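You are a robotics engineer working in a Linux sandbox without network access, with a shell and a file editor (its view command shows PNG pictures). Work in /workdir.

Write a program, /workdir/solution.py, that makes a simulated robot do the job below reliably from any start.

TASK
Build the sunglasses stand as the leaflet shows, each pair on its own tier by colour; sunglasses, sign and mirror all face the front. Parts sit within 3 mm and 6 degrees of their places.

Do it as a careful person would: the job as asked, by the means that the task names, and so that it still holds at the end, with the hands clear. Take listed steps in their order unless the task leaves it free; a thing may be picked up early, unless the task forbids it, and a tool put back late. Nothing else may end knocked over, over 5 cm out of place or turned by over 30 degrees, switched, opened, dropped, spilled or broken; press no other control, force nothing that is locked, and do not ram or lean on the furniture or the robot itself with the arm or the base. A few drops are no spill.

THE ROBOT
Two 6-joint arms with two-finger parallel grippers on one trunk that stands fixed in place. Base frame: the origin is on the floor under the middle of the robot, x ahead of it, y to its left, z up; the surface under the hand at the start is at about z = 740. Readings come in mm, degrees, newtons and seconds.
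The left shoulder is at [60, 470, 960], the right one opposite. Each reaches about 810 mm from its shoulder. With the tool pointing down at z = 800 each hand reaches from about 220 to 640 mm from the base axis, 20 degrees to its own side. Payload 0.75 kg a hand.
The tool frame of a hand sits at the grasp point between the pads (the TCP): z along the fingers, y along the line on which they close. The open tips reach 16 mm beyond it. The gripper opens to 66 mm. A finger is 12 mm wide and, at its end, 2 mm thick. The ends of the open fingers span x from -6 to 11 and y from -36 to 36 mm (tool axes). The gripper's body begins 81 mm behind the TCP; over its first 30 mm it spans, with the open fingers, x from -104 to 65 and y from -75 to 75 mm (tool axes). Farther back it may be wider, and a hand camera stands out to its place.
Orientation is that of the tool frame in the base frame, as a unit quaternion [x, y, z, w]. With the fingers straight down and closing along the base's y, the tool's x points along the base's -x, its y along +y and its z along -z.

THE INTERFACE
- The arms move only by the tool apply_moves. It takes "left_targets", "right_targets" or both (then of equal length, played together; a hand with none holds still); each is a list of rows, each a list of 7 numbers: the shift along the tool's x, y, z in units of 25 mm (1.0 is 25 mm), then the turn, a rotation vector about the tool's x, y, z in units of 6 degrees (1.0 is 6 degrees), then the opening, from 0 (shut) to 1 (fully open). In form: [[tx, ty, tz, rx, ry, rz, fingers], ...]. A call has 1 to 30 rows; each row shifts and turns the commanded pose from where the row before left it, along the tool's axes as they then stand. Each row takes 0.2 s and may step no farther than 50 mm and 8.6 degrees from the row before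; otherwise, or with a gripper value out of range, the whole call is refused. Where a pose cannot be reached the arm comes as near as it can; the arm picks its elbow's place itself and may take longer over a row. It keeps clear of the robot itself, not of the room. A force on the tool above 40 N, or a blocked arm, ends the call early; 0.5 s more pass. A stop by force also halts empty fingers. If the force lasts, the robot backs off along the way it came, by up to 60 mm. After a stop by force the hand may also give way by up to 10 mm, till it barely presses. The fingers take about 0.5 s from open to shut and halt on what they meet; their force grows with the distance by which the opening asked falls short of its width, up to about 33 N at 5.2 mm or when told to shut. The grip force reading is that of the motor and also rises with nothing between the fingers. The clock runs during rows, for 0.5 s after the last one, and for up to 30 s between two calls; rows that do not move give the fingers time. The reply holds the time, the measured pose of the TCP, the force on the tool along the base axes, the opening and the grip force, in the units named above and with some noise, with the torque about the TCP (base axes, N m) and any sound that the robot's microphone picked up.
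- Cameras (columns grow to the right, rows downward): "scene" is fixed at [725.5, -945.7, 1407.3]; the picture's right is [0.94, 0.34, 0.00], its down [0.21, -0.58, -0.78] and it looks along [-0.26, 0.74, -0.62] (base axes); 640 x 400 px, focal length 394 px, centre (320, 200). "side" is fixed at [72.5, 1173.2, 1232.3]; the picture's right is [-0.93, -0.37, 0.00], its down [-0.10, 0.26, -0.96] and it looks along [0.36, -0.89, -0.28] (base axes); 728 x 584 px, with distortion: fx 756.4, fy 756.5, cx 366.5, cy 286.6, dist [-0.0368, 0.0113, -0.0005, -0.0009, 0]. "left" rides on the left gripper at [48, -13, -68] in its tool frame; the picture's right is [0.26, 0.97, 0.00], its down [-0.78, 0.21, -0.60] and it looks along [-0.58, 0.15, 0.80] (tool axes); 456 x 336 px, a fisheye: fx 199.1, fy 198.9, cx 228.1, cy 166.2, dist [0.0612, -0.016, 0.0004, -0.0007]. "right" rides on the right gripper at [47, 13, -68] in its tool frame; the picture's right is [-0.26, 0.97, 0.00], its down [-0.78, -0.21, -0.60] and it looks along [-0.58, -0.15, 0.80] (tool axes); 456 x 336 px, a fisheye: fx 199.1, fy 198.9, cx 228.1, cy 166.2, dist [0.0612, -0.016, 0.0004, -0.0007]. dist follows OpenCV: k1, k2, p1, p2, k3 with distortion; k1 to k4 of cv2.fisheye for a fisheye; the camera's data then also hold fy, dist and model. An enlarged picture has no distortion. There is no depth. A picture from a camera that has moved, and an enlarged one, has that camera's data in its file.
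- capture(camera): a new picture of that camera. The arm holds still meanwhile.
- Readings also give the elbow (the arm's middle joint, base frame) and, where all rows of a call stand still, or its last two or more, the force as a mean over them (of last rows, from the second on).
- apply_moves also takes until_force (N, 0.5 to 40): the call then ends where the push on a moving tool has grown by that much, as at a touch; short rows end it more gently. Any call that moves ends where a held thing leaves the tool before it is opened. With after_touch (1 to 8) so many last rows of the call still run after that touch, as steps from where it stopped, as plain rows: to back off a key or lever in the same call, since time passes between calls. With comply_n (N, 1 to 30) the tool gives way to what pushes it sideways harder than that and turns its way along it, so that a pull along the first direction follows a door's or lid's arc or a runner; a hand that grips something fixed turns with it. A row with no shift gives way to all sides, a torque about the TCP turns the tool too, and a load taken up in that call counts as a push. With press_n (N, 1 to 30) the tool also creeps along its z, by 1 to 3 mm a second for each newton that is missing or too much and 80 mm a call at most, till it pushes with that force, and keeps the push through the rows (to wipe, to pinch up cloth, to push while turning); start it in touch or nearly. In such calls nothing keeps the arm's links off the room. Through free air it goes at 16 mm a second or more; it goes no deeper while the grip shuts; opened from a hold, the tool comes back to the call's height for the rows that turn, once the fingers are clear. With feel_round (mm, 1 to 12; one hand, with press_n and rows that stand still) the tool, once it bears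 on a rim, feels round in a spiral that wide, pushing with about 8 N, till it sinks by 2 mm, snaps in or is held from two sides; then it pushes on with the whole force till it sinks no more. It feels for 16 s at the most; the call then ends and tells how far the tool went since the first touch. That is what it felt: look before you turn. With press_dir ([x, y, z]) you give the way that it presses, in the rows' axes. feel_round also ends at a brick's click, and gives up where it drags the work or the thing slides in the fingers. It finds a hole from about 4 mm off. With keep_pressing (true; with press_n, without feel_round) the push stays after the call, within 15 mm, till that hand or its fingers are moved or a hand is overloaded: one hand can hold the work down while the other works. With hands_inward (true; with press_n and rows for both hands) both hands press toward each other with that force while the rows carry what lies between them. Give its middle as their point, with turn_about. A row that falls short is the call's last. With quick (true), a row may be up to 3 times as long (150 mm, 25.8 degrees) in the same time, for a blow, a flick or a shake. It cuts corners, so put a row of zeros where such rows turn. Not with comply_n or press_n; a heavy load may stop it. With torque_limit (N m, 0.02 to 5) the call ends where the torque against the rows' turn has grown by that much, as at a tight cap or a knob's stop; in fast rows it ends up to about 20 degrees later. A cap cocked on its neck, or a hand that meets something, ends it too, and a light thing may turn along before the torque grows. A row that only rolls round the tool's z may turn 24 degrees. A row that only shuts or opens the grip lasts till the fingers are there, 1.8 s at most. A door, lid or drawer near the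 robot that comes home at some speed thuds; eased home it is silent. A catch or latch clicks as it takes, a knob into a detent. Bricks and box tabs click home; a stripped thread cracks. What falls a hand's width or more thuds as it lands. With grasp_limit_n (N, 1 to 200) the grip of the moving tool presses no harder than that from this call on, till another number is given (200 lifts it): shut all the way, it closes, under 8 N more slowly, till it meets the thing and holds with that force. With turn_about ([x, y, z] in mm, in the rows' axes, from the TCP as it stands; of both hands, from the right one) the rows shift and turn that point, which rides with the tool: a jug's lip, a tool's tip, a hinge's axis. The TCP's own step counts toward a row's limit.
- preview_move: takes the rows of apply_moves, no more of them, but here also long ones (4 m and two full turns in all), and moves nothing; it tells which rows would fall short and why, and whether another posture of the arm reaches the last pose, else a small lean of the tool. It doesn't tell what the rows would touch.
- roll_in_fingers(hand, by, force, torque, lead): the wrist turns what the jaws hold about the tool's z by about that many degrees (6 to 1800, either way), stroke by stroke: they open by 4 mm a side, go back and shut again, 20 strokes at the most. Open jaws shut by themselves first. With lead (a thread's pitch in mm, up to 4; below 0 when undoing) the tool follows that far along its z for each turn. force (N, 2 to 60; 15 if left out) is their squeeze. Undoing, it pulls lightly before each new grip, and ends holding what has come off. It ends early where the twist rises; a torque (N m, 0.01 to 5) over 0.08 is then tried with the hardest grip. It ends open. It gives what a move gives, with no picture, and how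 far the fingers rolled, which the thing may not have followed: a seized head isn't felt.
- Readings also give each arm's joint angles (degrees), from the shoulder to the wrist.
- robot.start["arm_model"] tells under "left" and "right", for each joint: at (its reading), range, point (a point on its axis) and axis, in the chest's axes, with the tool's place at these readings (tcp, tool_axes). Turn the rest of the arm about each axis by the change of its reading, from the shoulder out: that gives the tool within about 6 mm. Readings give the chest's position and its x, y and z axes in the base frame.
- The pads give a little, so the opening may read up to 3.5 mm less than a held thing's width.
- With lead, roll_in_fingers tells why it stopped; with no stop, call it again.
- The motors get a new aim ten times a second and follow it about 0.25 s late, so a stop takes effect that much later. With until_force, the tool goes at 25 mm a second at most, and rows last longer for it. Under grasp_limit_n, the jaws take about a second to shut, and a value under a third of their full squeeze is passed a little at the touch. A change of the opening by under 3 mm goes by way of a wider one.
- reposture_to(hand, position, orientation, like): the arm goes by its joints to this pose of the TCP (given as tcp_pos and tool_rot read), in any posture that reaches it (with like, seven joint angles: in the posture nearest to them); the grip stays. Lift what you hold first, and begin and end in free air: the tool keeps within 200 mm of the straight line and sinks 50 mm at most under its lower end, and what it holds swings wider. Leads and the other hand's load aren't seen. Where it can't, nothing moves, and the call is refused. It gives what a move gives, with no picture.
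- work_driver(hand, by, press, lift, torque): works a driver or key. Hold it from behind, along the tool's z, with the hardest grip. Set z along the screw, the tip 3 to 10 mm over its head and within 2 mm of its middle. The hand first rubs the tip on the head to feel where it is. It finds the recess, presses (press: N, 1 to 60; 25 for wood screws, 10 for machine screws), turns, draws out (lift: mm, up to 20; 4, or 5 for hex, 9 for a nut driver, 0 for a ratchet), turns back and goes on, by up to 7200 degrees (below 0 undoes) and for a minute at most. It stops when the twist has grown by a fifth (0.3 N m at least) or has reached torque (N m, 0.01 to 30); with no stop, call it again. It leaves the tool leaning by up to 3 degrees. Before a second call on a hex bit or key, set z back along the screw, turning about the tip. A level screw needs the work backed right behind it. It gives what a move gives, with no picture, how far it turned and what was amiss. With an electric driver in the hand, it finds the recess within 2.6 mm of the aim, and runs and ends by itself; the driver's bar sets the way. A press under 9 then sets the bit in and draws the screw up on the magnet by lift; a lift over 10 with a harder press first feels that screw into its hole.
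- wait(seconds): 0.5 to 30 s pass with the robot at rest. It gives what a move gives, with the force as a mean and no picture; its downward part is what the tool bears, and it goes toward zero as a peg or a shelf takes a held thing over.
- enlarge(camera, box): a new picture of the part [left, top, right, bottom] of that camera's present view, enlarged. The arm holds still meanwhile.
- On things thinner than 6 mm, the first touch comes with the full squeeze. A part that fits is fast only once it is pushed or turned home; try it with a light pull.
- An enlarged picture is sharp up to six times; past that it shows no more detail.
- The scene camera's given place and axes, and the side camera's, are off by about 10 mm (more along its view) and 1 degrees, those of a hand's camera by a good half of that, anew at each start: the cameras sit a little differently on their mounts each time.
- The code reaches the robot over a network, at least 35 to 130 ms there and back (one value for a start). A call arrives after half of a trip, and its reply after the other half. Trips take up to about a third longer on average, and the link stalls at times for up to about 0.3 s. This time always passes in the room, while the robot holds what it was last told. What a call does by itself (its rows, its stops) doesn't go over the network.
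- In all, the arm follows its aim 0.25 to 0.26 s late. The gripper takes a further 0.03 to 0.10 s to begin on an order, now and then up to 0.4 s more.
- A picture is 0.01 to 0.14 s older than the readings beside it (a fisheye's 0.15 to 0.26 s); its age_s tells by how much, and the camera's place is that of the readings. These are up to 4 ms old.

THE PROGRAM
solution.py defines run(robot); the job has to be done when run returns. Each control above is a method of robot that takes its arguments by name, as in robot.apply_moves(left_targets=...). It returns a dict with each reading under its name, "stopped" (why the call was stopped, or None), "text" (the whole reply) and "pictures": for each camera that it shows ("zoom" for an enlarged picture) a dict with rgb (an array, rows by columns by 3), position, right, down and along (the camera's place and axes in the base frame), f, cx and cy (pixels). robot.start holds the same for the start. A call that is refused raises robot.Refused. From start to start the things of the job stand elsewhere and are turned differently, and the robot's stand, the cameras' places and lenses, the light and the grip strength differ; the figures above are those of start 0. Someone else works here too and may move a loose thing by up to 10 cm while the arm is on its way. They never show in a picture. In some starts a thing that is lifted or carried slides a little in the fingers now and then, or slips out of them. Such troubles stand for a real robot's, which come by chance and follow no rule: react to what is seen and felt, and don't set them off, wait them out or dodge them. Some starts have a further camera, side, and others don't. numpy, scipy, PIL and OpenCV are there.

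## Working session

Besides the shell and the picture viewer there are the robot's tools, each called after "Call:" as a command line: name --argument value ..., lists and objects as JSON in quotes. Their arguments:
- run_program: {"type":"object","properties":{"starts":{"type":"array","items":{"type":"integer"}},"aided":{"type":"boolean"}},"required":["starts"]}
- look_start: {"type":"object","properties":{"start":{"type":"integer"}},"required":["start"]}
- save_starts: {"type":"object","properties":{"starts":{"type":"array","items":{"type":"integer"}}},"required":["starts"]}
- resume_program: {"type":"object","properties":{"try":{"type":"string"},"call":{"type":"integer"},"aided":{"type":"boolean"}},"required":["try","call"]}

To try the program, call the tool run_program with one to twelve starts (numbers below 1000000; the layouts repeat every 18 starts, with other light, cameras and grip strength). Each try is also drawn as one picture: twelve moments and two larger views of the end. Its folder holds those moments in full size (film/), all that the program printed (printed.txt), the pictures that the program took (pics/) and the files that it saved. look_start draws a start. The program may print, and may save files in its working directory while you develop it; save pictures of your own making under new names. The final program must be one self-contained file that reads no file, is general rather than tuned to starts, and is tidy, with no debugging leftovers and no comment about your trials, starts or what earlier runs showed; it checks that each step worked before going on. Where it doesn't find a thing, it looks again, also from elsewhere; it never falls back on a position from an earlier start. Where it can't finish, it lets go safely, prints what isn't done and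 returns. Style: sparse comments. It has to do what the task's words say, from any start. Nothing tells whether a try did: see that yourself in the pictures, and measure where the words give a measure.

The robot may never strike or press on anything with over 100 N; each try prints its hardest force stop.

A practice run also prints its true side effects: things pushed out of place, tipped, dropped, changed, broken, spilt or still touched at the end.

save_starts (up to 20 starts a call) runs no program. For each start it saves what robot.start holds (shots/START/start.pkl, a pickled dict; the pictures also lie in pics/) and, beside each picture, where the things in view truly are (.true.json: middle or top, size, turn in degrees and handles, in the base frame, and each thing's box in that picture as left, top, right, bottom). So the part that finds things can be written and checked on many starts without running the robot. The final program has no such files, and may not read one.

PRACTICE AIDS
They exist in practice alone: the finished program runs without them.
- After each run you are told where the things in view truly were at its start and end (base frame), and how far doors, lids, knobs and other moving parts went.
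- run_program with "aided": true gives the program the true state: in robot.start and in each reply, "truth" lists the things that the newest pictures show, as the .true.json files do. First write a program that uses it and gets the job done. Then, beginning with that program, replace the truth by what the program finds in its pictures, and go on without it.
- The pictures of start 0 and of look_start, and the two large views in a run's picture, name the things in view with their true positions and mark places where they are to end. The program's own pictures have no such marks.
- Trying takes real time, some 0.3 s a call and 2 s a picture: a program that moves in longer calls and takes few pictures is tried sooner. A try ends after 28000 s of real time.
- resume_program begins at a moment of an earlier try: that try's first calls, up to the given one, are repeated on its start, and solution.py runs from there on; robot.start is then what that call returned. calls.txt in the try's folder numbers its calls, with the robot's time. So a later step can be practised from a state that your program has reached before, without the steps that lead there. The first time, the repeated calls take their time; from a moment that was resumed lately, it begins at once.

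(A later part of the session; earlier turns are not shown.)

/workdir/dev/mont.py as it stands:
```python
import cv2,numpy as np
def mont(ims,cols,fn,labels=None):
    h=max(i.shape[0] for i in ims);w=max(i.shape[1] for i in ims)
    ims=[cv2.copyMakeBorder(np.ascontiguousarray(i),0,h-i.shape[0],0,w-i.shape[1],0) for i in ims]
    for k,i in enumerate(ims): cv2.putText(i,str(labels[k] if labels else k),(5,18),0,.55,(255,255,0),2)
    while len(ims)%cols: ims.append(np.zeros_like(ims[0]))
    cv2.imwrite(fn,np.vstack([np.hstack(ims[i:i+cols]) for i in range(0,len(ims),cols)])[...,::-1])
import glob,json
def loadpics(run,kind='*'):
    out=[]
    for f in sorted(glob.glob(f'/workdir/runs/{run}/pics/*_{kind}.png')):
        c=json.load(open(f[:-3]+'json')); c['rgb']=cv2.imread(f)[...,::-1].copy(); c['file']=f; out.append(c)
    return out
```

```bash
cd /workdir; sed -n 1,46p runs/035_start205/log.txt | grep -E "mirror|holder|HOLDER|GRASP" | cut -c1-330; echo ...; sed -n 116,135p runs/035_start205/log.txt | cut -c1-330; sed -n 165,200p runs/035_start205/log.txt | cut -c1-260
```

```text
  37 L4 l sign[0.56 0.50 0.65 n213 s0.7] holder[0.49 0.37 0.80 n171 s1.1] mirror[0.55 0.43 0.87 n130 s0.3]
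  42 L5 l mirror[0.48 0.39 0.84 n222 s0.6] holder[0.36 0.32 0.86 n213 s1.0] sign[0.55 0.50 0.73 n236 s0.3] plinth[0.70 0.67 0.98 n448 s0.8]
  50 L6 r plinth[0.65 0.60 0.92 n500 s0.6] pink[0.59 0.41 0.70 n245 s0.9] !mirror[0.00 0.00 0.00 n0 s0.0] !holder[0.00 0.00 0.00 n0 s0.0] leaflet[0.82 0.65 0.95 n29 s1.4]
 106 HOLDER inf 15.809187490543927 -20.0 [-6.2 -6.1]
 106 GRASP sign left 21 [614.8 263.6 758. ] tilt 9.0 skew 0 at [ 0.  0. 19.]
 112 L15 l sign[0.94 0.55 0.97 n86 s0.6] holder[0.63 0.48 0.55 n52 s0.3] !mirror[0.16 0.20 0.77 n39 s0.5]
 115 L16 l sign[0.91 0.62 0.97 n86 s0.8] holder[0.62 0.49 0.20 n45 s0.3]
 122 L17 l sign[0.80 0.55 0.97 n79 s0.4] holder[0.64 0.48 0.60 n48 s0.5]
...
 283 SITE [330.5 -39.5] -1.5688092226452601 512.4273422858158
 284 CHECKPOINT 151 sign
 284 GRASP sign left 105 [615.1 264.5 758. ] tilt 45.0 skew 0 at [31.  0. 17.]
 291 L46 l sign[0.79 0.58 0.97 n69 s0.7] holder[0.51 0.48 0.76 n60 s0.5]
 293 L47 l sign[0.81 0.66 0.97 n107 s0.6] holder[0.50 0.46 0.71 n67 s0.2]
 293   at grip [-0.5 -0.3  0.7]
 294   width 4.1 5
 296 L48 l sign[0.59 0.56 0.97 n127 s0.4] !mirror[0.21 0.23 0.54 n123 s2.4] holder[0.58 0.49 0.45 n60 s3.0]
 296   forget mirror [642.5 222.7 758.1]
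 297   found 
 297   tried mirror[705. 309.][0.52 0.49 0.98]
 297   held [-1.1 -0.  -0.4  0.  -0.  -0. ]
 297 PASS sign left 26 gap 19.0 [482.  -13.1 918.1] at [ 0.  0. 19.]
 305 L49 l sign[0.57 0.52 0.93 n133 s0.3] gbar[0.63 0.58 0.89 n221 s0.9] beam[0.57 0.38 0.90 n332 s0.6]
 305   found 
 305   tried 
 309 L50 r sign[0.64 0.43 0.97 n134 s1.9] !holder[0.21 0.20 0.37 n128 s0.6] yellow[0.52 0.42 0.60 n145 s1.5] !pink[0.28 0.29 0.34 n129 s0.8]
 309   found 
 309   tried 
 311 L51 r sign[0.51 0.29 0.97 n133 s5.0] !holder[0.12 0.12 0.29 n162 s0.6] yellow[0.57 0.51 0.67 n71 s1.3] pink[0.51 0.47 0.44 n303 s0.7]
 342   RESULT sign True 0.85 0.84 [ 0.  -0.5 -0.2 -0.2 -0.4  0.1]
 347 L56 l holder[0.42 0.41 0.85 n265 s1.9] leaflet[0.73 0.65 0.80 n42 s2.0] pink[0.61 0.51 0.72 n351 s1.4]
 348   found 
 348   tried 
 350 L57 l !holder[0.29 0.27 0.77 n265 s3.1] leaflet[0.70 0.56 0.86 n41 s1.0] pink[0.67 0.58 0.87 n237 s0.8]
 351   found 
 351   tried mirror[576. 211.][0.26 0.28 0.65]
 353 L58 l holder[0.31 0.28 0.95 n265 s1.6] leaflet[0.61 0.29 0.97 n35 s2.1] pink[0.67 0.64 0.85 n500 s4.4]
 354   found 
 354   tried mirror[596. 198.][0.28 0.29 0.66] mirror[598. 198.][0.28 0.29 0.68]
 356 L59 l holder[0.36 0.28 0.77 n265 s1.8] pink[0.61 0.51 0.81 n296 s3.3] leaflet[0.60 0.21 0.86 n31 s0.8]
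 357   found 
 357   tried 
 359 L60 l holder[0.55 0.43 0.85 n157 s1.5] !leaflet[0.75 0.48 0.76 n25 s0.8]
 359   found 
 359   tried 
 362 L61 l pink[0.68 0.56 0.81 n500 s1.3] yellow[0.73 0.53 0.89 n377 s1.0] holder[0.52 0.45 0.84 n97 s3.7]
 363   found 
 363   tried mirror[710. 166.][0.35 0.23 0.94]
 364 L62 l holder[0.53 0.43 0.86 n171 s0.9] pink[0.67 0.56 0.71 n257 s1.4] !gbar[0.00 0.00 0.00 n0 s0.0]
 364   found 
 364   tried 
 367 L63 l holder[0.30 0.23 0.76 n265 s1.0] pink[0.68 0.64 0.91 n335 s2.2] leaflet[0.51 0.24 0.82 n30 s1.6]
 368   found 
 368   tried 
 370 L64 l holder[0.34 0.27 0.77 n128 s0.8] leaflet[0.71 0.51 0.81 n26 s1.2]
 371   found 
 371   tried 
 374 L65 l pink[0.68 0.66 0.84 n500 s0.9] yellow[0.56 0.45 0.76 n366 s1.6] holder[0.34 0.31 0.82 n218 s1.6] leaflet[0.63 0.28 0.97 n26 s0.4] !gbar[0.00 0.00 0.00 n0 s0.0] !gbar[0.00 0.00 0.00 n0 s0.0]
 374   found 
 374   tried mirror[586. 212.][0.29 0.30 0.63]
 376 L66 l !holder[0.23 0.22 0.94 n149 s0.6] leaflet[0.70 0.53 0.85 n29 s1.0] gbar[0.61 0.51 0.87 n213 s0.4] gbar[0.62 0.50 0.84 n162 s0.3] post[0.78 0.65 0.99 n201 s0.5] !gbar[0.78 0.50 0.67 n21 s0.1]
 377   found 
 377   tried mirror[563. 202.][0.30 0.31 0.82] mirror[544. 207.][0.37 0.38 0.83] mirror[523. 212.][0.27 0.28 0.63]
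 380 L67 l holder[0.35 0.32 0.93 n265 s0.8] pink[0.67 0.65 0.90 n500 s1.5] leaflet[0.72 0.60 0.97 n35 s1.5]
 381   found 
```

```bash
cd /workdir; cat src/f_world.py
```

```text
from c_parts import *  #D
from e_arm import *  #D

# ---------------------------------------------------------------- what is known of the arms and the parts

CALIBRATION_DOUBT = np.r_[[2.5, 2, 2, 3, 2, 3], [0, 0.15, 0.3, 0.5, 0.8, 0], [3, 3, 3, 0.3, 0.3, 0.3], LOCAL_DOUBT,
                          [4, 4, 9, 0.6, 0.6, 0.6]]
PROPPED = np.array([0, 0, 7, 5, 5, 0])
MODEL_DOUBT = np.array([0.15, 0.15, 0.2, 0.2, 0.2, 0.15])


def on_table(shift, turn):
    return np.array([shift, shift, 0.2, 0.1, 0.1, turn])


def lying(T, rest):
    """The pose near T in which a part lies on the table in this way."""
    level = T @ inv(rest)
    return flat(*level[:2, 3], TABLE, heading(level[:3, 0])) @ rest


class Part:
    """A thing and its pose: in the base frame, or in the tool's frame while a hand holds it."""

    def __init__(self, kind, shape, T, span):
        self.kind, self.shape, self.T, self.span = kind, shape, T, span
        self.hand, self.built, self.score, self.unseen = None, False, 0.0, False
        self.parent = self.place = self.shuns = None

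    def where(self):
        return self.hand.tool() @ self.T if self.hand else self.T


class World:
    """One Kalman filter over both arms' calibration and the poses of all parts."""

    def __init__(self, arms):
        self.arms, self.parts, self.cov = arms, [], np.zeros((0, 0))
        for arm in arms:
            arm.span, arm.seen_from = self.extend(CALIBRATION), arm.q
            self.cov[arm.span, arm.span] = np.diag(CALIBRATION_DOUBT ** 2)

    def extend(self, n):
        self.cov = np.pad(self.cov, (0, n))
        return slice(len(self.cov) - n, len(self.cov))

    def add(self, kind, T, doubt):
        part = Part(kind, SHAPES[kind], T, self.extend(6))
        self.parts.append(part)
        self.put(part, T, doubt)
        return part

    def put(self, part, T, doubt, hand=None, link=None):
        """Sets a part's pose anew; link tells how it moves with the filter's other numbers."""
        part.T, part.hand = T, hand
        link = np.zeros((6, len(self.cov))) if link is None else link
        shared = link @ self.cov
        own = shared @ link.T
        self.cov[part.span], self.cov[:, part.span] = shared, shared.T
        self.cov[part.span, part.span] = own
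        self.blur([part], doubt)

    def tie(self, part, parent, T, doubt):
        """Sets a part at the pose T in another's frame."""
        link = np.zeros((6, len(self.cov)))
        link[:, parent.span] = adjoint(inv(T))
        self.put(part, parent.T @ T, doubt, None, link)

    def blur(self, parts, doubt):
        """Adds a shared doubt, given along the axes of the base or, for a held part, at the fingertips."""
        frame, root = pose(PINCH if parts[0].hand else parts[0].T[:3, 3]), np.zeros((len(self.cov), 6))
        if parts[0].hand and parts[0].kind in TABS and parts[0].hand.width < 8:  # a plate lies flat on the pads
            doubt = np.tile((1, 0.3), 3) * doubt
        for part in parts:
            root[part.span] = adjoint(inv(part.T) @ frame) * doubt
        self.cov += root @ root.T

    def age(self, arm, kept=1.0):
        """The part of an arm's error that the calibration lacks changes as the arm moves or bears a load."""
        way = norm((arm.q - arm.seen_from) * [1, 1, 1, 0.7, 0.7, 0.4])
        kept *= np.exp(-(way / 50) ** 2 - way / 400 - 0.001)
        rows = np.arange(arm.span.start, arm.span.stop)
        local = rows[LOCAL]
        self.cov[local] *= kept
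        self.cov[:, local] *= kept
        self.cov[local, local] += (1 - kept ** 2) * LOCAL_DOUBT ** 2
        self.cov[rows, rows] += (1 - kept ** 2) * (0.01 * CALIBRATION_DOUBT) ** 2
        arm.cal[LOCAL] *= kept
        arm.seen_from = arm.q

    def predict(self, arm, part):
        """A part's pose in an arm's camera, and how that depends on the filter's numbers."""
        link = np.zeros((6, len(self.cov)))
        if part.span:
            link[:, part.span] = np.eye(6)
        if part.hand is arm:
            T = inv(arm.eye()) @ part.T
            link[:, arm.span][:, MOUNT] = -adjoint(inv(T))
        else:
            T = inv(arm.camera()) @ part.T
            link[:, arm.span] = -adjoint(inv(part.T)) @ arm.sensitivity()
        return T, link

    def absorb(self, arm, part, fit):
        total = np.zeros(len(self.cov))
        for _ in range(2):
            T, link = self.predict(arm, part)
            sight = unit(inv(T)[:3, 3] - part.shape.centre)
            floor = np.diag(MODEL_DOUBT ** 2)
            floor[:3, :3] += np.outer(sight, sight) * (0.003 * norm(T[:3, 3])) ** 2
            floor *= max(1, fit.strain / 2.5) ** 4
            shared = self.cov @ link.T
            gain = shared @ np.linalg.inv(np.eye(6) + fit.info @ (link @ shared + floor))
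            step = gain @ (fit.info @ (twist(inv(T) @ fit.T) + link @ total) + fit.pull) - total
            total += step
            for other in self.arms:
                other.cal += step[other.span]
            for other in self.parts:
                other.T = other.T @ nudge(step[other.span])
        self.cov -= gain @ fit.info @ shared.T
        self.cov = (self.cov + self.cov.T) / 2
        part.score = fit.score

    def screens(self, arm, part):
        """The solids that may hide a part from an arm's camera, in that camera's frame."""
        view = inv(arm.camera())
        solids = [moved(fingers(other.width, -38 if other is arm else -60).screen, view @ other.tool())
                  for other in self.arms]
        target = app(view @ part.where(), part.shape.centre)
        for other in self.parts:
            T = view @ other.where()
            centre = app(T, other.shape.centre)
            along = np.clip(centre @ target / (target @ target), 0, 1)
            if other is not part and norm(centre - along * target) < other.shape.radius + along * part.shape.radius:
                solids.append(moved(other.shape.screen, T))
        return np.concatenate(solids)

    def fit(self, arm, pic, part, extra=0.0):
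        T, link = self.predict(arm, part)
        cov = 2 * link @ self.cov @ link.T + np.diag((2 * MODEL_DOUBT) ** 2) + extra
        return Fit(pic, part.shape, T, cov, self.screens(arm, part))

    def locate_camera(self, arm, pic):
        """Finds how the camera sits on the hand, from a picture of the fingers."""
        tips = Part("fingers", fingers(arm.width), np.eye(4), None)
        tips.hand, pic.blind[:] = arm, False
        T, link = self.predict(arm, tips)
        fit = Fit(pic, tips.shape, T, link @ self.cov @ link.T + np.diag(MODEL_DOUBT ** 2), tips.shape.core[:0])
        if fit.score > 0.4:
            self.absorb(arm, tips, fit)
        return fit.score > 0.4

    def silhouettes(self, arm, pic, parts):
        mask, view = np.zeros(pic.rgb.shape[:2], np.uint8), inv(arm.camera())
        hulls = [app(inv(arm.eye()), points) for points in np.split(fingers(arm.width, -45).edges[:, :3], 2)]
        for part in parts:
            hulls += list(app(view @ part.where(), part.shape.corners).reshape(-1, 8, 3))
        for points in hulls:
            if points[:, 2].min() > 1:
                cv2.fillConvexPoly(mask, cv2.convexHull(pic.project(points).clip(-9000, 9000).astype(np.int32)), 1)
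        return cv2.dilate(mask, np.ones((5, 5), np.uint8)) > 0

    def proposals(self, arm, pic, shape, rest, known, allowed):
        """Poses on the table at which the shape's spots fall on unexplained patches of their own tint."""
        spots = shape.spots[shape.spots[:, 3:6] @ rest[2, :3] > -0.9]
        spots = spots[RNG.permutation(len(spots))[:90]]
        points, normals, tints = app(rest, spots[:, :3]), spots[:, 3:6] @ rest[:3, :3].T, spots[:, 6].astype(int)
        key, camera, period = tints.min(), arm.camera(), shape.period if abs(rest[2, 2]) > 0.99 else 360
        masks = {t: cv2.morphologyEx(np.uint8(pic.tints[t] > 0.5), cv2.MORPH_OPEN, np.ones((2, 2))) for t in set(tints)}
        pixels = np.argwhere(masks[key] & ~known)[:, ::-1]
        if len(pixels) < 60:
            return []
        costs = np.full((ANY + 1, *(pic.size[::-1] + 2)), 0.45, np.float32)
        for tint, mask in masks.items():
            gap = cv2.distanceTransform(1 - mask, cv2.DIST_L2, 3) * (camera[2, 3] - TABLE) / pic.f[0]
            costs[tint, 1:-1, 1:-1] = np.where(known, 0.45, np.minimum(gap / 4, 1))

        def cost(cloud):
            T = inv(camera) @ pose(np.c_[cloud[:, :2], np.full(len(cloud), TABLE)], spin(2, cloud[:, 2]))
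            uv = np.clip(np.rint(pic.project(app(T, points))) + 1, 0, pic.size + 1).astype(int)
            facing = (unit(inv(T)[:, None, :3, 3] - points) * normals).sum(2) > 0.1
            weight = np.where(facing, 1, 0.3 if shape.plain else 0.01)
            return (weight * costs[tints, uv[..., 1], uv[..., 0]]).sum(1) / weight.sum(1)

        yaw, anchor = RNG.uniform(0, 360, 2000), RNG.choice(points[tints == key], 2000)
        rays = pic.rays(RNG.choice(pixels, 2000)) @ camera[:3, :3].T
        hits = camera[:3, 3] + rays * (TABLE + anchor[:, 2:] - camera[2, 3]) / np.minimum(rays[:, 2:], -0.05)
        cloud = np.c_[(hits - (spin(2, yaw) @ anchor[..., None])[..., 0])[:, :2], yaw]
        for keep, jitter in ((24, 8), (18, 5), (12, 3), (8, 1.5), (6, 0)):
            cloud = cloud[allowed(cloud[:, :2])]
            if not len(cloud):
                return []
            value, leaders = cost(cloud), []
            while len(leaders) < keep and value.min() < (0.7 if jitter else 0.3):
                leaders.append(cloud[value.argmin()])
                offset = cloud - leaders[-1]
                turn = (offset[:, 2] + period / 2) % period - period / 2
                value[(norm(offset[:, :2], axis=1) < 0.25 * shape.radius) & (abs(turn) < 25)] = 1
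            cloud = np.repeat(np.reshape(leaders, (-1, 3)), 40 if jitter else 1, 0)
            spread = jitter * np.r_[[max(1, shape.radius / 90)] * 2, 1] * (np.arange(len(cloud)) % 40 > 0)[:, None]
            cloud = cloud + spread * RNG.normal(size=cloud.shape)
        return [flat(x, y, TABLE, yaw) @ rest for x, y, yaw in cloud]

    def guess(self, arm, pic, kind, T, slack):
        """Fits a shape near a pose that was proposed from this same picture; slack lets it lie less flat."""
        part = Part(kind, SHAPES[kind], T, None)
        seen, link = self.predict(arm, part)
        root = adjoint(inv(T) @ pose(app(T, part.shape.centre))) * (on_table(60, 30) + slack)
        sight, up = unit(inv(seen)[:3, 3] - part.shape.centre), T[2, :3]
        info = np.linalg.inv(2 * link @ self.cov @ link.T + root @ root.T + np.diag(MODEL_DOUBT ** 2))
        across = (np.eye(3) - np.outer(sight, sight)) @ adjoint(pose(-part.shape.centre))[:3]
        info += across.T @ across / (2.5 + (part.shape.radius / 70) ** 2) ** 2
        info[3:, 3:] += np.outer(up, up) / 5 ** 2
        return Fit(pic, part.shape, seen, np.linalg.inv(info), self.screens(arm, part))

    def search(self, arm, pic, wanted, allowed, slack=0):
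        """Adds the parts that this picture shows, of the wanted (kind, resting pose) pairs."""
        known, found = self.silhouettes(arm, pic, self.parts), []
        fits = [(self.guess(arm, pic, kind, T, slack), kind, rest) for kind, rest in wanted
                for T in self.proposals(arm, pic, SHAPES[kind], rest, known, allowed)]
        self.tried = [(f, k, arm.camera() @ f.T) for f, k, _ in fits if f.n]  #D
        for fit, kind, rest in sorted(fits, key=lambda f: -(f[0].score + f[0].weakest / 2) * f[0].fill):
            if fit.score < 0.44 or fit.weakest < 0.3 or fit.fill < 0.5 or fit.n < 40 or not self.missing(kind):
                continue
            if kind in SLOTS and fit.facing < 0.15:
                continue
            uv = pic.project(app(fit.T, SHAPES[kind].spots[:, :3]))
            shows = pic.inside(uv, 0)
            if not shows.any() or known[tuple(uv[shows].astype(int).T[::-1])].mean() > 0.45:
                continue
            part = Part(kind, SHAPES[kind], lying(arm.camera() @ fit.T, rest), None)
            if shows.mean() > 0.75:
                part = self.add(kind, part.T, on_table(60, 30) + (0.5 * PROPPED if kind == "leaflet" else slack))
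                self.absorb(arm, part, fit)
                found.append(part)
            known |= self.silhouettes(arm, pic, [part])
        return found

    def missing(self, kind):
        return COUNT[kind] - sum(part.kind == kind for part in self.parts)
```

```bash
cd /workdir; python dev/mo.py 035_start205 3 0.9 4 5 15 17 46 48 56 57 60; cat dev/mo.py | head -20
```

```text
import sys,glob,cv2; sys.path.insert(0,'/workdir/dev')
from mont import mont
# mo.py run cols scale n1 n2 ...
run,cols,sc=sys.argv[1],int(sys.argv[2]),float(sys.argv[3]); ims=[];lab=[]
for a in sys.argv[4:]:
    r=run
    if ':' in a: s,a=a.split(':'); r=run.split('_')[0]+'_start'+s
    for n in (range(int(a.split('-')[0]),int(a.split('-')[1])+1) if '-' in a else [int(a)]):
        im=cv2.imread('/workdir/runs/%s/o/%03d.jpg'%(r,n))
        if im is not None: ims.append(cv2.resize(im[...,::-1],None,fx=sc,fy=sc,interpolation=cv2.INTER_AREA if sc<1 else cv2.INTER_CUBIC)); lab.append(n)
mont(ims,cols,'/workdir/v/m.jpg',lab)
```

View /workdir/v/m.jpg

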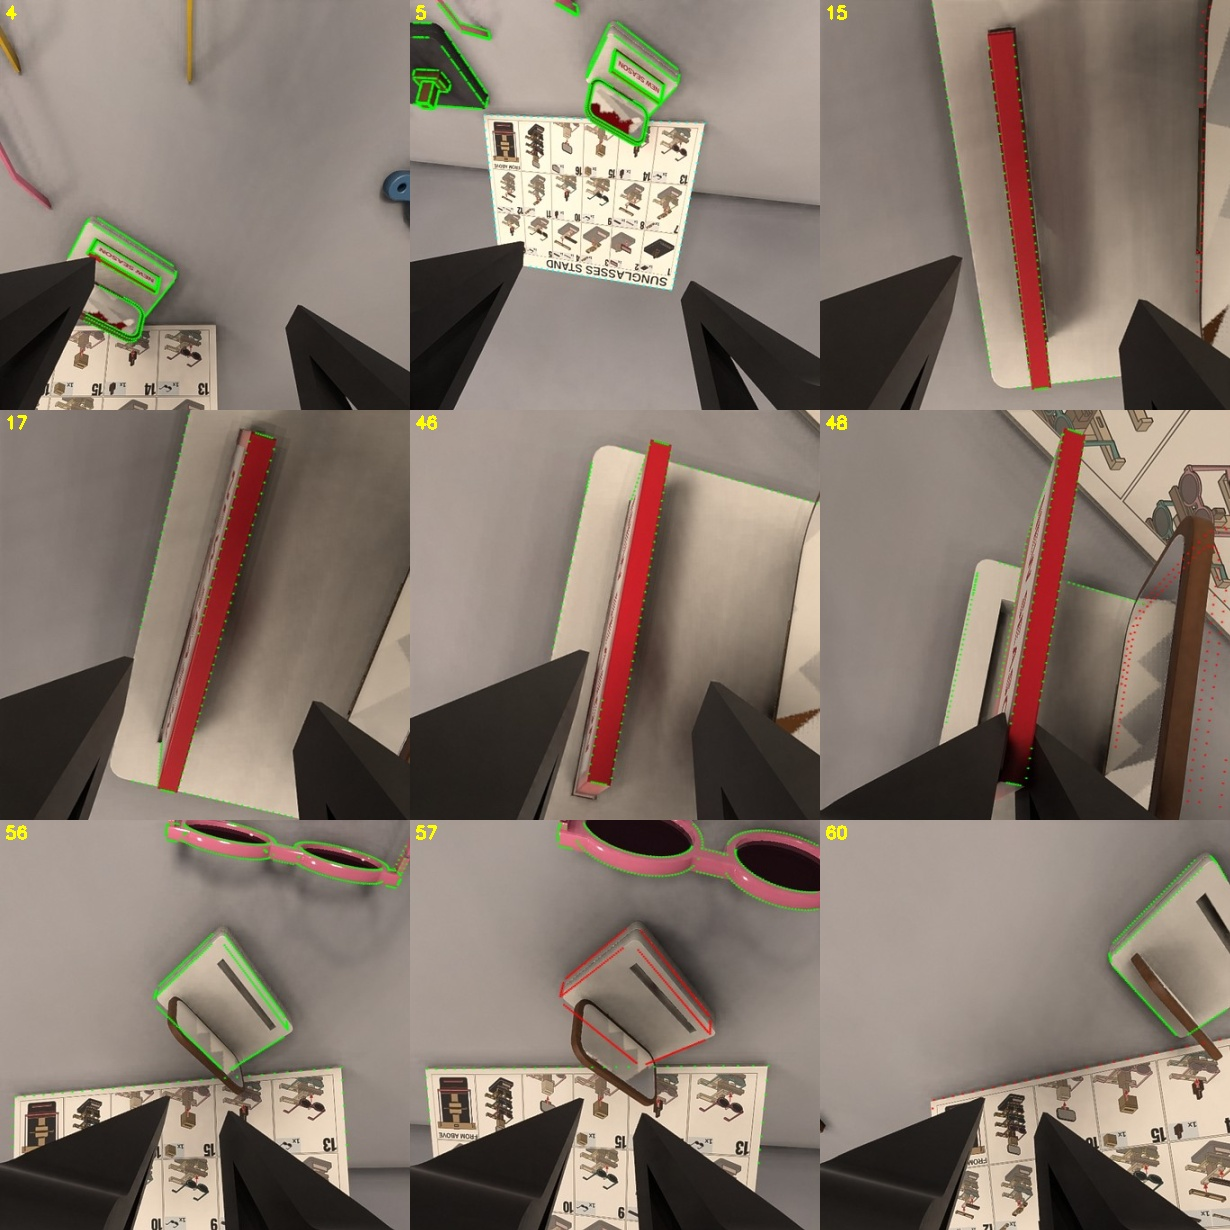

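```bash
cd /workdir; cat src/c_parts.py; cat src/i_hands.py
```

```text
from b_shape import *  #D

# ---------------------------------------------------------------- the kit (front along -y, z = 0 where a part rests)


def plinth():
    shape = Shape().block(0, 0, 0, 22, 120, 172, 10, 0.3, BLACK).hole(0, -72, 22, 81, 5.9, ANY)
    return shape.block(0, 26, 22, 36, 24, 48, 2, 0.2, WALNUT).tenon(26, 36, 74, 12, 22, WALNUT).done()


def beam():
    shape = Shape().block(0, 0, 0, 12, 28, 160, 4, 0.3, OAK).block(0, 0, 12, 24, 24, 48, 2, 0.3, OAK)
    for y in (-65, 65):
        shape.tenon(y, 12, 21.3, 18, 7, OAK)
    return shape.hole(0, 0, 24, 12.9, 22.9, OAK).hole(0, 0, 0, 12.9, 22.9, OAK, -Z).done()


def temple_bar():
    shape = Shape().block(0, 0, 0, 10, 166, 24, 0.8, 0.8, OAK).hole(0, 0, 10, 18.6, 7.6, OAK)
    for x in (-79.5, 79.5):
        shape.block(x, 0, 10, 17, 7, 24, 0.8, 0.8, OAK)
    return shape.hole(0, 0, 0, 18.6, 7.6, OAK, -Z).done()


def grooved_bar():
    shape = Shape().block(0, 0, 0, 10, 120, 24, 0.8, 0.8, WALNUT).hole(0, 0, 10, 18.6, 7.6, WALNUT)
    for y in (-8.8, 8.8):
        shape.block(0, y, 10, 15, 120, 6.4, 0.8, 0.8, WALNUT)
    return shape.hole(0, 0, 0, 18.6, 7.6, WALNUT, -Z).done()


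def post():
    shape = Shape().block(0, 0, 0, 54, 24, 48, 2, 0.2, WALNUT).tenon(0, 54, 92, 12, 22, WALNUT)
    return shape.hole(0, 0, 0, 12.9, 22.9, WALNUT, -Z).done()


def cap():
    shape = Shape().block(0, 0, 0, 53.5, 51.7, 37.7, 2.3, 0.1, OAK).hole(0, 0, 53.5, 36.8, 6.8, OAK)
    return shape.hole(0, 0, 0, 12.9, 22.9, OAK, -Z).done()


def sunglasses(half, power, tint, sweep=0.0):
    shape = Shape(0.25).rod((-7, 0, half + 8), (7, 0, half + 8), 6, 8, 1.4, tint)
    for k in (-1, 1):
        rims = [oval(0, 0, 30.7 - inset, half - inset, power) for inset in (1.4, 3.3)]
        outer, inner = (p + [k * 36.5, 0, half] + sweep * np.outer((k * p[:, 0]).clip(0) * p[:, 2].clip(0), Z + k * X)
                        for p in rims)
        shape.plate(outer, 6, 1.4, tint)
        for face in (Y, -Y):
            shape.loop(inner + 1.6 * face, -1, face, 1.4, tint)
        shape.rod((k * 65, 0, half + 11), (k * 71.8, 0, half + 11), 6, 10, 1.4, tint, True)
        shape.rod((k * 69.5, 3, half + 11), (k * 69.5, 96, half + 11), 3.2, 8, 1.3, tint)
        shape.rod((k * 69.5, 96, half + 11), (k * 69.5, 133, 1.5), 3.2, 8, 1.3, tint, True)
    return shape.done()


def sign():
    shape = Shape().block(0, 0, -10, 28, 80, 5, 0.2, 0.2, RED, False)
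    shape.loop(oval(0, 14.5, 37.2, 11.2, 2, 0.1) - 2.6 * Y, 0, -Y, 0, RED, -1)
    for z, tint in ((1.5, RED), (7, WHITE), (22, WHITE), (27, RED)):
        shape.patch(np.array([0, -2.5, z]), 40 * X, 0.1 * Z, -Y, tint)
    for x in (-38.7, 38.7):
        shape.patch(np.array([x, -2.5, 14]), 0.1 * X, 14 * Z, -Y, RED)
    return shape.patch(np.array([0, 2.5, 14]), 40 * X, 14 * Z, Y, RED).done()


def mirror():
    shape = Shape().plate(oval(0, 31, 49, 30, 2, 15), 6.2, 1, WALNUT).box(pose((0, 0, -5)), (36, 6, 10))
    shape.loop(oval(0, 31, 45.3, 26.2, 2, 12) - 3.1 * Y, 0, -Y, 0, WALNUT, -1)
    shape.spots += [[*p, *Z, WALNUT] for p in np.linspace((-35, 0, 62), (35, 0, 62), 8)]
    for face, tint in ((-Y, GLASS), (Y, WALNUT)):
        shape.patch(31 * Z + 3.1 * face, 40 * X, 24 * Z, face, tint)
    return shape.done()


def holder():
    return Shape().block(0, 0, 0, 18, 110.3, 80, 6, 0.5, WHITE).done()


def leaflet(width=426, height=303, lean=29.7):
    shape, board = Shape(), pose((0, 0, 2), spin(0, -lean))
    up, back = board[:3, 2], board[:3, 1]
    shape.box(board @ pose((0, 2, height / 2)), (width, 4, height)).box(pose((0, 85, 60)), (width, 60, 120))
    rim = app(board, oval(0, height / 2, width / 2, height / 2, 2, 0.1))
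    for p, t in zip(rim, unit(np.roll(rim, -1, 0) - np.roll(rim, 1, 0))):
        shape.edges.append([*p, *t, *-back, *-back, 0, ANY, -1])
    shape.patch(app(board, [0, 0, height / 2]), 0.63 * width * X, 0.62 * height * up, -back, PRINT)
    halo = app(board, oval(0, height / 2, width / 2 + 14, height / 2 + 14, 2, 10))
    shape.spots += [[*p, *-back, BLANK] for p in halo[::2] if p[2] > 0]
    return shape.done(False)


SHAPES = {"plinth": plinth(), "beam": beam(), "temple bar": temple_bar(), "grooved bar": grooved_bar(),
          "post": post(), "cap": cap(), "sign": sign(), "mirror": mirror(), "holder": holder(), "leaflet": leaflet(),
          "yellow sunglasses": sunglasses(21.5, 3.3, YELLOW), "teal sunglasses": sunglasses(20.8, 2, TEAL, 0.005),
          "pink sunglasses": sunglasses(23.2, 2, PINK)}
COUNT = {kind: 3 if kind in ("beam", "temple bar", "grooved bar", "post") else 1 for kind in SHAPES}
HOLDER_TOP = 18.0
TABS = {"sign": np.array([40, 2.5]), "mirror": np.array([18, 3])}
SLOTS = {"sign": pose((0, -25, HOLDER_TOP)), "mirror": pose((0, 25, HOLDER_TOP))}


def leaflet_steps():
    """Each step's part, the earlier step whose part takes it, its place there and how deep it goes in."""
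    steps, core, top = [("plinth", 0, (0, 0, 0), 0), ("sign", 0, (0, -72, 22), 10)], 0, np.array([0, 26, 36])
    for colour in ("yellow", "teal", "pink"):
        n = len(steps)
        steps += [("beam", core, top, 38), ("temple bar", n, (0, 65, 12), 9), ("grooved bar", n, (0, -65, 12), 9),
                  (colour + " sunglasses", n + 2, (0, 0, 10), 5), ("post", core, top + 24 * Z, 14)]
        core, top = n + 4, 54 * Z
    return steps + [("cap", core, top, 38), ("mirror", core + 1, (0, 0, 53.5), 10)]


STEPS = leaflet_steps()
from h_cell import *  #D

# ---------------------------------------------------------------- picking and placing

GRIPS = {kind: Grips(kind) for kind in PINCHES}
HOVER = 55
IN_GRIP = np.array([0.7, 0.15, 0.7, 0.3, 1.5, 0.3])


def slip(before, after):
    """How far a held part has gone between the fingertips, and how far it has turned."""
    return norm(twist(pose(-PINCH) @ after @ inv(before) @ pose(PINCH)).reshape(2, 3), axis=1)


class Hands(Cell):
    """Picks parts up, slides them, sets them down and passes them from hand to hand."""

    def costs(self, kind, T, obstacles, rise=HOVER, only=True, away=raised):
        """What each grip of each arm costs on a part that lies at T."""
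        grips, margin = GRIPS[kind], -3 * (self.setbacks > 3)
        costs = np.full((2, len(grips.costs)), np.inf)
        for arm, row, some in zip(self.arms, costs, np.broadcast_to(only, costs.shape)):
            row[some] = access(arm, T @ grips.poses[some], grips.openings[some], obstacles, rise, margin, away)
        return costs + grips.costs

    def watch(self, arm, part, *others, around=None):
        points = np.r_[app(part.where(), part.shape.corners), frame(arm, app(part.where(), part.shape.centre), 35)]
        if around is not None:
            points = np.r_[points, app(around, lattice((-45, 45), (-45, 45), (-25, 10)))]
        return self.look(arm, points, part, *others)

    def find_in_hand(self, arm):
        """Looks for the held part where it may have slid down or turned between the fingers; tells whether it shows."""
        part, down, options = arm.held, -arm.tool()[2, :3] * [1, 0, 1], []
        pic, held = arm.zoom(frame(arm, app(arm.tool(), PINCH), 70)), part.T
        for far, turn in lattice((0, 12, 24, 36), (0, -20, 20, -40, 40)):
            self.put(part, pose(PINCH + far * down, spin(1, turn)) @ pose(-PINCH) @ held, 2 * SLID, arm)
            fit = self.fit(arm, pic, part)
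            if fit.good and fit.score > 0.45 and fit.weakest > 0.22 and fit.strain < 3:
                options.append(((fit.score - 0.3) * np.sqrt(fit.extent), part.T, fit))
        _, T, fit = max(options, key=lambda option: option[0], default=(0, held, None))
        self.put(part, T, 2 * SLID, arm)
        if fit:
            self.absorb(arm, part, fit)
        dbg.log("INHAND", part.kind, slip(held, part.T), sorted(round(o[0], 1) for o in options)[::-1][:6], arm.width)  #D
        dbg.looked(self, arm, pic, {part: self.fit(arm, pic, part)})  #D
        return bool(fit)

    def check_held(self, arm, *others, around=None):
        part, before = arm.held, arm.held.T
        self.blur([part], IN_GRIP)
        seen = self.watch(arm, part, *others, around=around)
        part.unseen = part not in seen and not (arm.width > 1 and self.find_in_hand(arm))
        if part.unseen:
            raise Trouble("the %s does not show in the hand" % part.kind)
        if slip(before, part.T).max() > 12:
            raise Trouble("the %s has slid in the fingers" % part.kind)
        return seen

    def close_on(self, part, arm, g, skew=0):
        """Takes the open hand the last way to a grip and shuts it; a skewed hand turns the part square to the pads."""
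        grips = GRIPS[part.kind]
        grip, width, opening = grips.squared[g], grips.widths[g], arm.opening
        point = app(grip, PINCH)
        for _ in range(4):
            self.reach(arm, part.T @ about(point, skew) @ grip, 0.3)
            miss = app(inv(part.T) @ arm.tool(), PINCH) - point
            dbg.log("  at grip", miss)  #D
            if norm(miss[:2]) < 2 and abs(miss[2]) < 1.2:
                break
        arm.jaws(0)
        dbg.log("  width", arm.width, width)  #D
        if not -4.5 < arm.width - width < 2 + 0.4 * abs(skew) or arm.width < 1:
            arm.jaws(opening)
            raise Trouble("the fingers missed the %s" % part.kind)
        shift = app(inv(arm.tool()) @ part.T, point) - PINCH
        left = np.sign(skew) * np.clip(3 * (arm.width - width + 0.8), 0, abs(skew))
        doubt = np.array([2, 0.3, 2, 0.6, 2, 0.6]) + abs(skew) * np.array([0.05, 0.02, 0.03, 0.1, 0.05, 0.1])
        self.put(part, pose(shift * [1, 0, 1]) @ inv(about(point, left) @ grip), doubt, arm)
        arm.held, arm.grip, arm.wide, part.unseen = part, g, opening, False

    def grasp(self, part, arm, g, skew=0, away=raised):
        """Takes the open hand to a part by sight and grips it."""
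        grips = GRIPS[part.kind]
        dbg.log("GRASP", part.kind, arm.name, g, part.T[:3, 3], "tilt", np.degrees(np.arcsin((part.T @ grips.poses[g])[2, 0])).round(), "skew", grips.skews[g], "at", app(grips.poses[g], PINCH))  #D
        grip = about(app(grips.poses[g], PINCH), skew) @ grips.poses[g]
        arm.opening = grips.openings[g] + 0.5 * abs(skew)
        self.travel(arm, arm.joints(away(part.T @ grip, HOVER)))
        self.blur([part], on_table(1, 1))
        if part not in self.watch(arm, part):
            if not part.built:
                self.forget(part)
            raise Trouble("the %s is not where it was" % part.kind)
        cost = access(arm, (part.T @ grip)[None], np.array([arm.opening]), self.obstacles(part), HOVER, -4, away)
        if np.isinf(cost[0]):
            raise Trouble("the %s has moved" % part.kind)
        self.reach(arm, away(part.T @ grip, 25))
        self.reach(arm, away(part.T @ grip, 5 + 0.4 * abs(grips.skews[g])))
        if part not in self.watch(arm, part) and part not in self.parts:
            raise Trouble("the %s has gone" % part.kind)
        self.close_on(part, arm, g, skew + grips.skews[g])

    def draw_out(self, arm):
        """Takes the part just gripped sideways from under whatever it would catch on when lifted."""
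        part, tool = arm.held, arm.tool()
        points, obstacles = app(part.where(), part.shape.edges[::3, :3]), self.obstacles(self.the("holder"))

        def gap(*shifts):
            return obstacles.distance(points + np.array(shifts)[:, None], table=False).min()

        def cost(shift):
            rising = gap(*(shift + np.outer(range(10, 91, 8), Z)))
            return norm(shift) + 12 * max(min(beside - 1, 5) - min(rising, gap(shift / 2 + 3 * Z)), 0)
        beside = gap(3 * Z)
        shifts = np.array([far * spin(2, way)[:, 0] for far, way in lattice((0, 15, 30, 45), range(0, 360, 30))])[11:]
        q, ease = reachable(arm, pose(shifts + 3 * Z) @ tool)
        free = (ease > -2) & (obstacles.clearance(arm, q, spheres(arm.width, arm), False) > 4)
        caught = part.kind not in SLOTS and cost(shifts[0]) > 15
        if caught and free.any() and norm(shift := min(shifts[free], key=cost)):
            dbg.log("DRAW", part.kind, shift, cost(shifts[0]), cost(shift))  #D
            self.lift(arm, 3, 0.3)
            self.reach(arm, pose(shift + 3 * Z) @ tool, 0.3)

    def pick(self, part, arm, g):
        self.grasp(part, arm, g)
        self.drawn.add(part.kind)
        self.draw_out(arm)
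        self.lift(arm, HOVER - 10)
        self.check_held(arm)
        dbg.log("  held", twist(pose(-PINCH) @ part.T @ GRIPS[part.kind].squared[g] @ pose(PINCH)))  #D

    def carry(self, arm, goal, pace=0.2, push=None):
        """Takes the held part to a pose; tells by how much the readings miss it."""
        self.reach(arm, goal @ inv(arm.held.T), pace, push)
        miss = twist(inv(goal) @ arm.held.where())
        dbg.log("  carry", " " if push is None else "T", miss, arm.force)  #D
        return miss

    def release(self, arm):
        part, T = arm.held, arm.held.where()
        arm.jaws(arm.wide)
        arm.held = None
        self.put(part, T, np.array([2, 2, 2, 1, 1, 1.5]))
        return part

    def drag(self, part, arm, g, goal, skew=0):
        """Slides a part over the table in the grip, without lifting it."""
        self.grasp(part, arm, g, skew)
        ahead = np.zeros(3)
        try:
            for _ in range(4):
                self.carry(arm, pose(ahead) @ goal, 0.15, 0)
                miss = (goal - part.where())[:3, 3] * [1, 1, 0]
                ahead += 0.8 * miss
                if norm(miss) < 4 or norm(ahead) > 40:
                    break
        finally:
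            arm.relax()
            self.release(arm)
            height = TABLE + HOLDER_TOP * (part.kind in SLOTS)
            self.put(part, flat(*part.T[:2, 3], height, heading(part.T[:3, 0])), on_table(4, 4))
            if part.kind in SLOTS:
                self.place_holder(part)
        self.lift(arm, HOVER)
        self.watch(arm, part)

    def hold_again(self, arm, part, T):
        if part not in self.parts:
            self.parts.append(part)
            self.lost.pop()
        self.put(part, T, IN_GRIP, arm)
        arm.held = part

    def set_down(self, arm, goal):
        self.travel(arm, arm.joints(raised(goal, 35) @ inv(arm.held.T)))
        self.check_held(arm)
        self.carry(arm, raised(goal, 6))
        self.carry(arm, goal, push=0)
        hold, width = arm.held.T, arm.width
        part = self.release(arm)
        self.put(part, flat(*part.T[:2, 3], TABLE, heading(part.T[:3, 0])), on_table(3, 2))
        self.lift(arm, HOVER)
        if part not in self.watch(arm, part) and (part in self.parts or self.missing(part.kind)):
            arm.jaws(0)
            if abs(arm.width - width) < min(2, width - 1):
                self.hold_again(arm, part, hold)
                raise Trouble("the %s has come along on a finger" % part.kind)
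            arm.jaws(arm.wide)

    def meeting(self, giver, costs):
        """A pose in the air for the held part and a grip on it for the other hand, given what each grip costs."""
        part, taker, obstacles = giver.held, self.other(giver), self.obstacles()
        grips, own = GRIPS[part.kind], spheres(giver.wide, giver)
        own = Obstacles([], (app(inv(part.T), own[:, :3]), own[:, 3]), ROOM[:0])
        hands = np.array([spheres(opening, taker) for opening in grips.openings])
        gaps = own.distance(app(behind(grips.poses, np.array([[0], [20], [45]])), hands[..., :3]), hands[..., 3]).min(0)
        costs = np.where((gaps > 7) & (grips.skews == 0), costs + 2 * np.maximum(25 - gaps, 0), np.inf)
        T = pose(RNG.uniform((300, -200, 850), (540, 200, 1150), (5000, 3)), Rotation.random(5000, RNG).as_matrix())

        def effort(arm, tools):
            q, ease = reachable(arm, behind(tools, np.array([[0], [45]])))
            ease = np.where(abs(q[0] - q[1]).max(1) < 30, ease.min(0), -1)
            return q, np.where(ease > 3, 1.5 * np.maximum(20 - ease, 0) + 15 * (1 + tools[:, 2, 2]), np.inf)

        q, cost = effort(giver, T @ inv(part.T))
        rows = np.flatnonzero(np.isfinite(cost))
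        rows = rows[obstacles.clearance(giver, q[:, rows], self.hand(giver)).min(0) > 35]
        best = (np.inf,)
        for g in np.argsort(costs)[:60]:
            if costs[g] < best[0]:
                other_q, total = effort(taker, T[rows] @ grips.poses[g])
                total += cost[rows] + costs[g]
                for i in np.argsort(total)[:6]:
                    arms = Obstacles([], limb(giver, q[0, rows[i]], spheres(giver.wide, giver)[-len(BODY):]))
                    if (total[i] < best[0] and obstacles.clearance(taker, other_q[:, i], hands[g]).min() > 35
                            and arms.clearance(taker, other_q[:, i], hands[g][-len(BODY):]).min() > 25):
                        best = total[i], q[0, rows[i]], g
        if np.isinf(best[0]):
            raise Trouble("no way to pass the %s to the other hand" % part.kind)
        dbg.log("PASS", part.kind, giver.name, round(best[0]), "gap", gaps[best[2]].round(), giver.tool(best[1])[:3, 3], "at", app(grips.poses[best[2]], PINCH))  #D
        return best[1:]

    def hand_over(self, giver, costs):
        part, taker = giver.held, self.other(giver)
        q, g = self.meeting(giver, costs)
        self.travel(giver, q)
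        self.check_held(giver)
        hold, grip, taker.opening = part.T, GRIPS[part.kind].poses[g], GRIPS[part.kind].openings[g]
        self.put(part, part.where(), np.array([5, 5, 5, 2, 2, 2]))
        giver.held = None
        try:
            self.travel(taker, taker.joints(behind(part.T @ grip, 45)), False)
            for distance in (22, 4):
                if part not in self.watch(taker, part):
                    raise Trouble("the %s does not show in the other hand" % part.kind)
                self.reach(taker, behind(part.T @ grip, distance), 0.3)
            self.close_on(part, taker, g)
        except Trouble:
            self.hold_again(giver, part, hold)
            self.reach(taker, behind(taker.tool(), 25))
            raise
        giver.jaws(giver.wide)
        self.reach(giver, behind(giver.tool(), 45), 0.3)
        self.travel(giver, giver.home, False)
        self.check_held(taker)
```

```bash
cd /workdir; cat dev/smoke.py; cat src/dbg.py; cat dev/res.py; ls runs/035_start205 runs/035_start205/ck; grep -n "def replay" -A22 dev/fake.py; grep -n "def state" -A8 dev/fake.py
```

```text
from fake import *
run=sys.argv[1]; files=zooms(run); S=state(run)
class R(Robot):
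    k=0
    def enlarge(s,camera,box):
        if s.k>=min(len(files),int(sys.argv[2])): raise SystemExit('smoke ok, %d pictures'%s.k)
        f=files[s.k]; s.k+=1; c=json.load(open(f[:-3]+'json')); c['rgb']=cv2.imread(f)[...,::-1].copy(); return {'pictures':{'zoom':c}}
r=R(int(run.split('start')[-1])); r.grab=20
said=[]; dbg.log=lambda *a:said.append(a[0]) if a[0].isupper() else None
try: J.run(r)
finally: print(said)
import pickle, time, os, numpy as np, cv2
ON = os.path.basename(os.path.dirname(os.getcwd())) == 'runs'
N = [0]; SHOT = [0]; MOVES = []; LOOKS = []; T0 = time.time()
def log(*a):
    if ON:
        with open('log.txt', 'a') as f: print('%4d' % (time.time() - T0), *a, file=f)
    else: print(*a)
np.set_printoptions(precision=1, suppress=True, linewidth=170)
def overlay(W, arm, pic, parts, name):
    import d_vision as D
    im = pic.rgb.copy()
    for p, col in parts:
        tr = D.Trace(pic, p.shape, W.predict(arm, p)[0], W.screens(arm, p), 3, 400)
        for u, v in tr.uv: cv2.circle(im, (int(round(u * 8)), int(round(v * 8))), 4, col, -1, cv2.LINE_AA, 3)
    os.makedirs('o', exist_ok=True); cv2.imwrite('o/%s.jpg' % name, im[..., ::-1], [cv2.IMWRITE_JPEG_QUALITY, 90])
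def short(k): return k.replace(' sunglasses', '').replace('temple bar', 'tbar').replace('grooved bar', 'gbar')
def looked(W, arm, pic, fits):
    JOB[0] = W
    if not ON: return
    N[0] += 1
    log('L%d' % N[0], arm.name[0], ' '.join('%s%s[%.2f %.2f %.2f n%d s%.1f]' % ('' if f.good else '!', short(p.kind), f.score, f.weakest, f.fill, f.n, f.strain) for p, f in fits.items()))
    overlay(W, arm, pic, [(p, (0, 255, 0) if f.good else (255, 0, 0)) for p, f in fits.items()], '%03d' % N[0])
    LOOKS.append(dict(n=N[0], shot=SHOT[0] - 1, arm=arm.name, f=pic.f, c=pic.c, white=pic.white, C=arm.camera(), eye=arm.eye(), width=arm.width, q=arm.q, parts=[(p.kind, p.where(), bool(p.hand), p.built, (fits[p].score, fits[p].n) if p in fits else (0, 0)) for p in W.parts]))
def found(W, arm, pic, parts):
    if not ON: return
    log('  found', ' '.join('%s%s %.2f' % (short(p.kind), p.T[:2, 3].round(), p.score) for p in parts))
    log('  tried', ' '.join('%s%s[%.2f %.2f %.2f]' % (short(k), T[:2, 3].round(), f.score, f.weakest, f.fill) for f, k, T in W.tried if f.score > .25))
    if parts: overlay(W, arm, pic, [(p, (0, 255, 255) if p in parts else (0, 255, 0)) for p in W.parts if p.hand in (None, arm)], '%03d' % N[0])
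def moved(arm, start, sent, path):
    MOVES.append(dict(arm=arm.name, start=start, sent=sent, path=np.array(path), cmd=arm.command, q=arm.q, force=arm.force, tau=arm.weight(arm.q), look=N[0]))
def save(W, name='state'):
    if not ON: return
    pickle.dump(dict(parts=[(p.kind, p.T, p.built) for p in W.parts], cal=[a.cal for a in W.arms], moves=MOVES, looks=LOOKS), open(name + '.pkl', 'wb'))

CALLS = [0]; LIMIT = [4500]; JOB = [None]
class Counted:
    def __init__(s, r): s.r = r; s.start = r.start; s.Refused = r.Refused
    def __getattr__(s, n):
        f = getattr(s.r, n)
        def g(**k):
            if time.time() - T0 > LIMIT[0]: save(JOB[0]); raise SystemExit('time limit')
            CALLS[0] += 1; out = f(**k)
            if out.get('stopped') or k.get('press_n'): log('  REPLY', out['stopped'], '|', ' '.join(l for l in out['text'].split('\n') if not l.startswith(('left_', 'right_', 'chest', 'time')))[:330])
            return out
        return g
def checkpoint(job, label=''):
    if not ON: return
    robot = job.arms[0].robot; shapes = [p.shape for p in job.parts]
    mis = job.mishaps; job.mishaps = None
    for a in job.arms: a.robot = None
    for p in job.parts: p.shape = None
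    os.makedirs('ck', exist_ok=True); pickle.dump(job, open('ck/%d.pkl' % CALLS[0], 'wb'))
    job.mishaps = mis
    for a in job.arms: a.robot = robot
    for p, s in zip(job.parts, shapes): p.shape = s
    log('CHECKPOINT', CALLS[0], label)
def restore(robot, run, call):
    import c_parts
    job = pickle.load(open('/workdir/runs/%s/ck/%d.pkl' % (run, call), 'rb')); CALLS[0] = call
    for a in job.arms: a.robot = Counted(robot) if robot else None
    job.mishaps = (c_parts.Trouble, ValueError) + ((robot.Refused,) if robot else ())
    for p in job.parts: p.shape = c_parts.SHAPES[p.kind]
    return job
def trace():
    import traceback; return traceback.format_exc()
from j_job import *
def run(robot):
    r,c=open('/workdir/dev/res.txt').read().split()
    job=dbg.restore(robot,r,int(c))
    print(job.build()); job.withdraw(); dbg.save(job)
runs/035_start205:
calls.txt
ck
film
film.png
log.txt
o
pics
printed.txt
solution.py
state.pkl
survey.pkl

runs/035_start205/ck:
151.pkl
180.pkl
40.pkl
```

```bash
cd /workdir; sed -n '/^class Fit/,$p' src/d_vision.py
```

```text
class Fit:
    """A shape's pose fitted to a picture's edges, from the guess T with covariance cov in the shape's frame."""

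    def __init__(self, pic, shape, T, cov, screens):
        self.good = self.score = self.weakest = self.fill = self.facing = self.n = self.extent = self.strain = 0
        self.root = np.linalg.cholesky(cov)

        def trace(v, reach, most):
            return Trace(pic, shape, T @ nudge(self.root @ v), screens, reach, most)

        v = np.zeros(6)
        first = trace(v, 2, 60)
        self.expected = first.share
        if first.n < 8:
            return
        reach = int(np.clip(2.5 * np.percentile(norm(first.slope @ self.root, axis=1), 75), 5, 70))
        ranked, sigmas = [], (4, 3, 2, 2, 1.5, 1, 1) if reach > 6 else (2.5, 2, 1.5, 1, 1)
        for start in [v] + (self.starts(trace(v, reach, 220), reach) if reach > 6 else []):
            tr = trace(start, 10, 220)
            if tr.n >= 8:
                end, (score, weakest) = self.settle(tr, start, sigmas)
                ranked.append(((0.75 * score + 0.25 * weakest) * min(1, tr.n / 30) - 0.004 * end @ end, end))
        v = max(ranked, key=lambda r: r[0])[1] if ranked else v
        for sigmas in ((2, 1.5, 1, 1), (1, 0.8, 0.8, 0.8)):
            tr = trace(v, 6, 500)
            if tr.n < 8:
                return
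            v, scores = self.settle(tr, v, sigmas)
        self.T, self.n, self.extent, self.strain = T @ nudge(self.root @ v), tr.n, tr.extent, norm(v)
        self.score, self.weakest, self.fill = *scores, fill(pic, shape, self.T, screens)
        self.facing = self.fill - fill(pic, shape, self.T @ HALF_TURN, screens)
        needed = np.clip(0.27 + 0.055 * self.strain + (self.fill < 0.65), 0.3, 0.38) if reach > 20 else 0.3
        needed = max(needed, 0.08 * self.strain)
        shaded = (self.score > 0.55 or not shape.plain) and self.weakest > 0.3 and self.strain < 2
        self.good = self.score > needed and self.weakest > 0.15 and (self.fill > 0.3 or shaded) and self.n > 25
        self.trace = tr  #D

    def starts(self, tr, reach):
        slope, blur, grid = tr.slope @ self.root, max(1.5, reach / 12), np.arange(-reach, reach + 1)
        table = (tr.value[:, None] * np.exp(-0.5 * ((tr.spot[:, None] - grid[:, None]) / blur) ** 2)).max(2)
        table = np.pad(table * tr.weight[:, None], ((0, 0), (1, 1))).astype(np.float32)
        cloud = RNG.normal(size=(1500, 6)) * RNG.uniform(0.3, 1.3, (1500, 1))
        for jitter in (0.3, 0.12, 0):
            index = np.clip(np.rint(cloud @ slope.T).astype(int) + reach + 1, 0, 2 * reach + 2)
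            cloud = cloud[np.argsort(0.004 * tr.n * (cloud ** 2).sum(1) - table[np.arange(tr.n), index].sum(1))]
            if jitter:
                cloud = np.repeat(cloud[:100], 15, 0)
                cloud += jitter * RNG.normal(size=cloud.shape) * (np.arange(1500) % 15 > 0)[:, None]
        starts = []
        for v in cloud[:300]:
            if len(starts) < 4 and all(norm(slope @ (v - s)) > 1.5 * blur * np.sqrt(tr.n) for s in starts):
                starts.append(v)
        return starts

    def settle(self, tr, v, sigmas):
        """Least squares on the matched edges; a seventh unknown takes up that outlines look a little fat or thin."""
        slope, v, d = np.c_[tr.slope @ self.root, tr.swell], np.r_[v, 0], np.zeros(7)
        for sigma in sigmas:
            gap, w = tr.match(slope @ d, sigma)
            weighted = slope.T * w * 0.2 / sigma ** 2
            d = d + np.linalg.solve(weighted @ slope + np.eye(7), weighted @ gap - v - d)
        gap, w = tr.match(slope @ d, sigmas[-1])
        w = w * 0.2 / sigmas[-1] ** 2
        shared = (tr.slope.T * w) @ tr.swell
        share = shared / (w @ tr.swell ** 2 + 1)
        self.info = (tr.slope.T * w) @ tr.slope - np.outer(share, shared)
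        self.pull = (tr.slope.T * w) @ gap - share * ((w * tr.swell) @ gap - d[6])
        return (v + d)[:6], tr.score(slope @ d)
```

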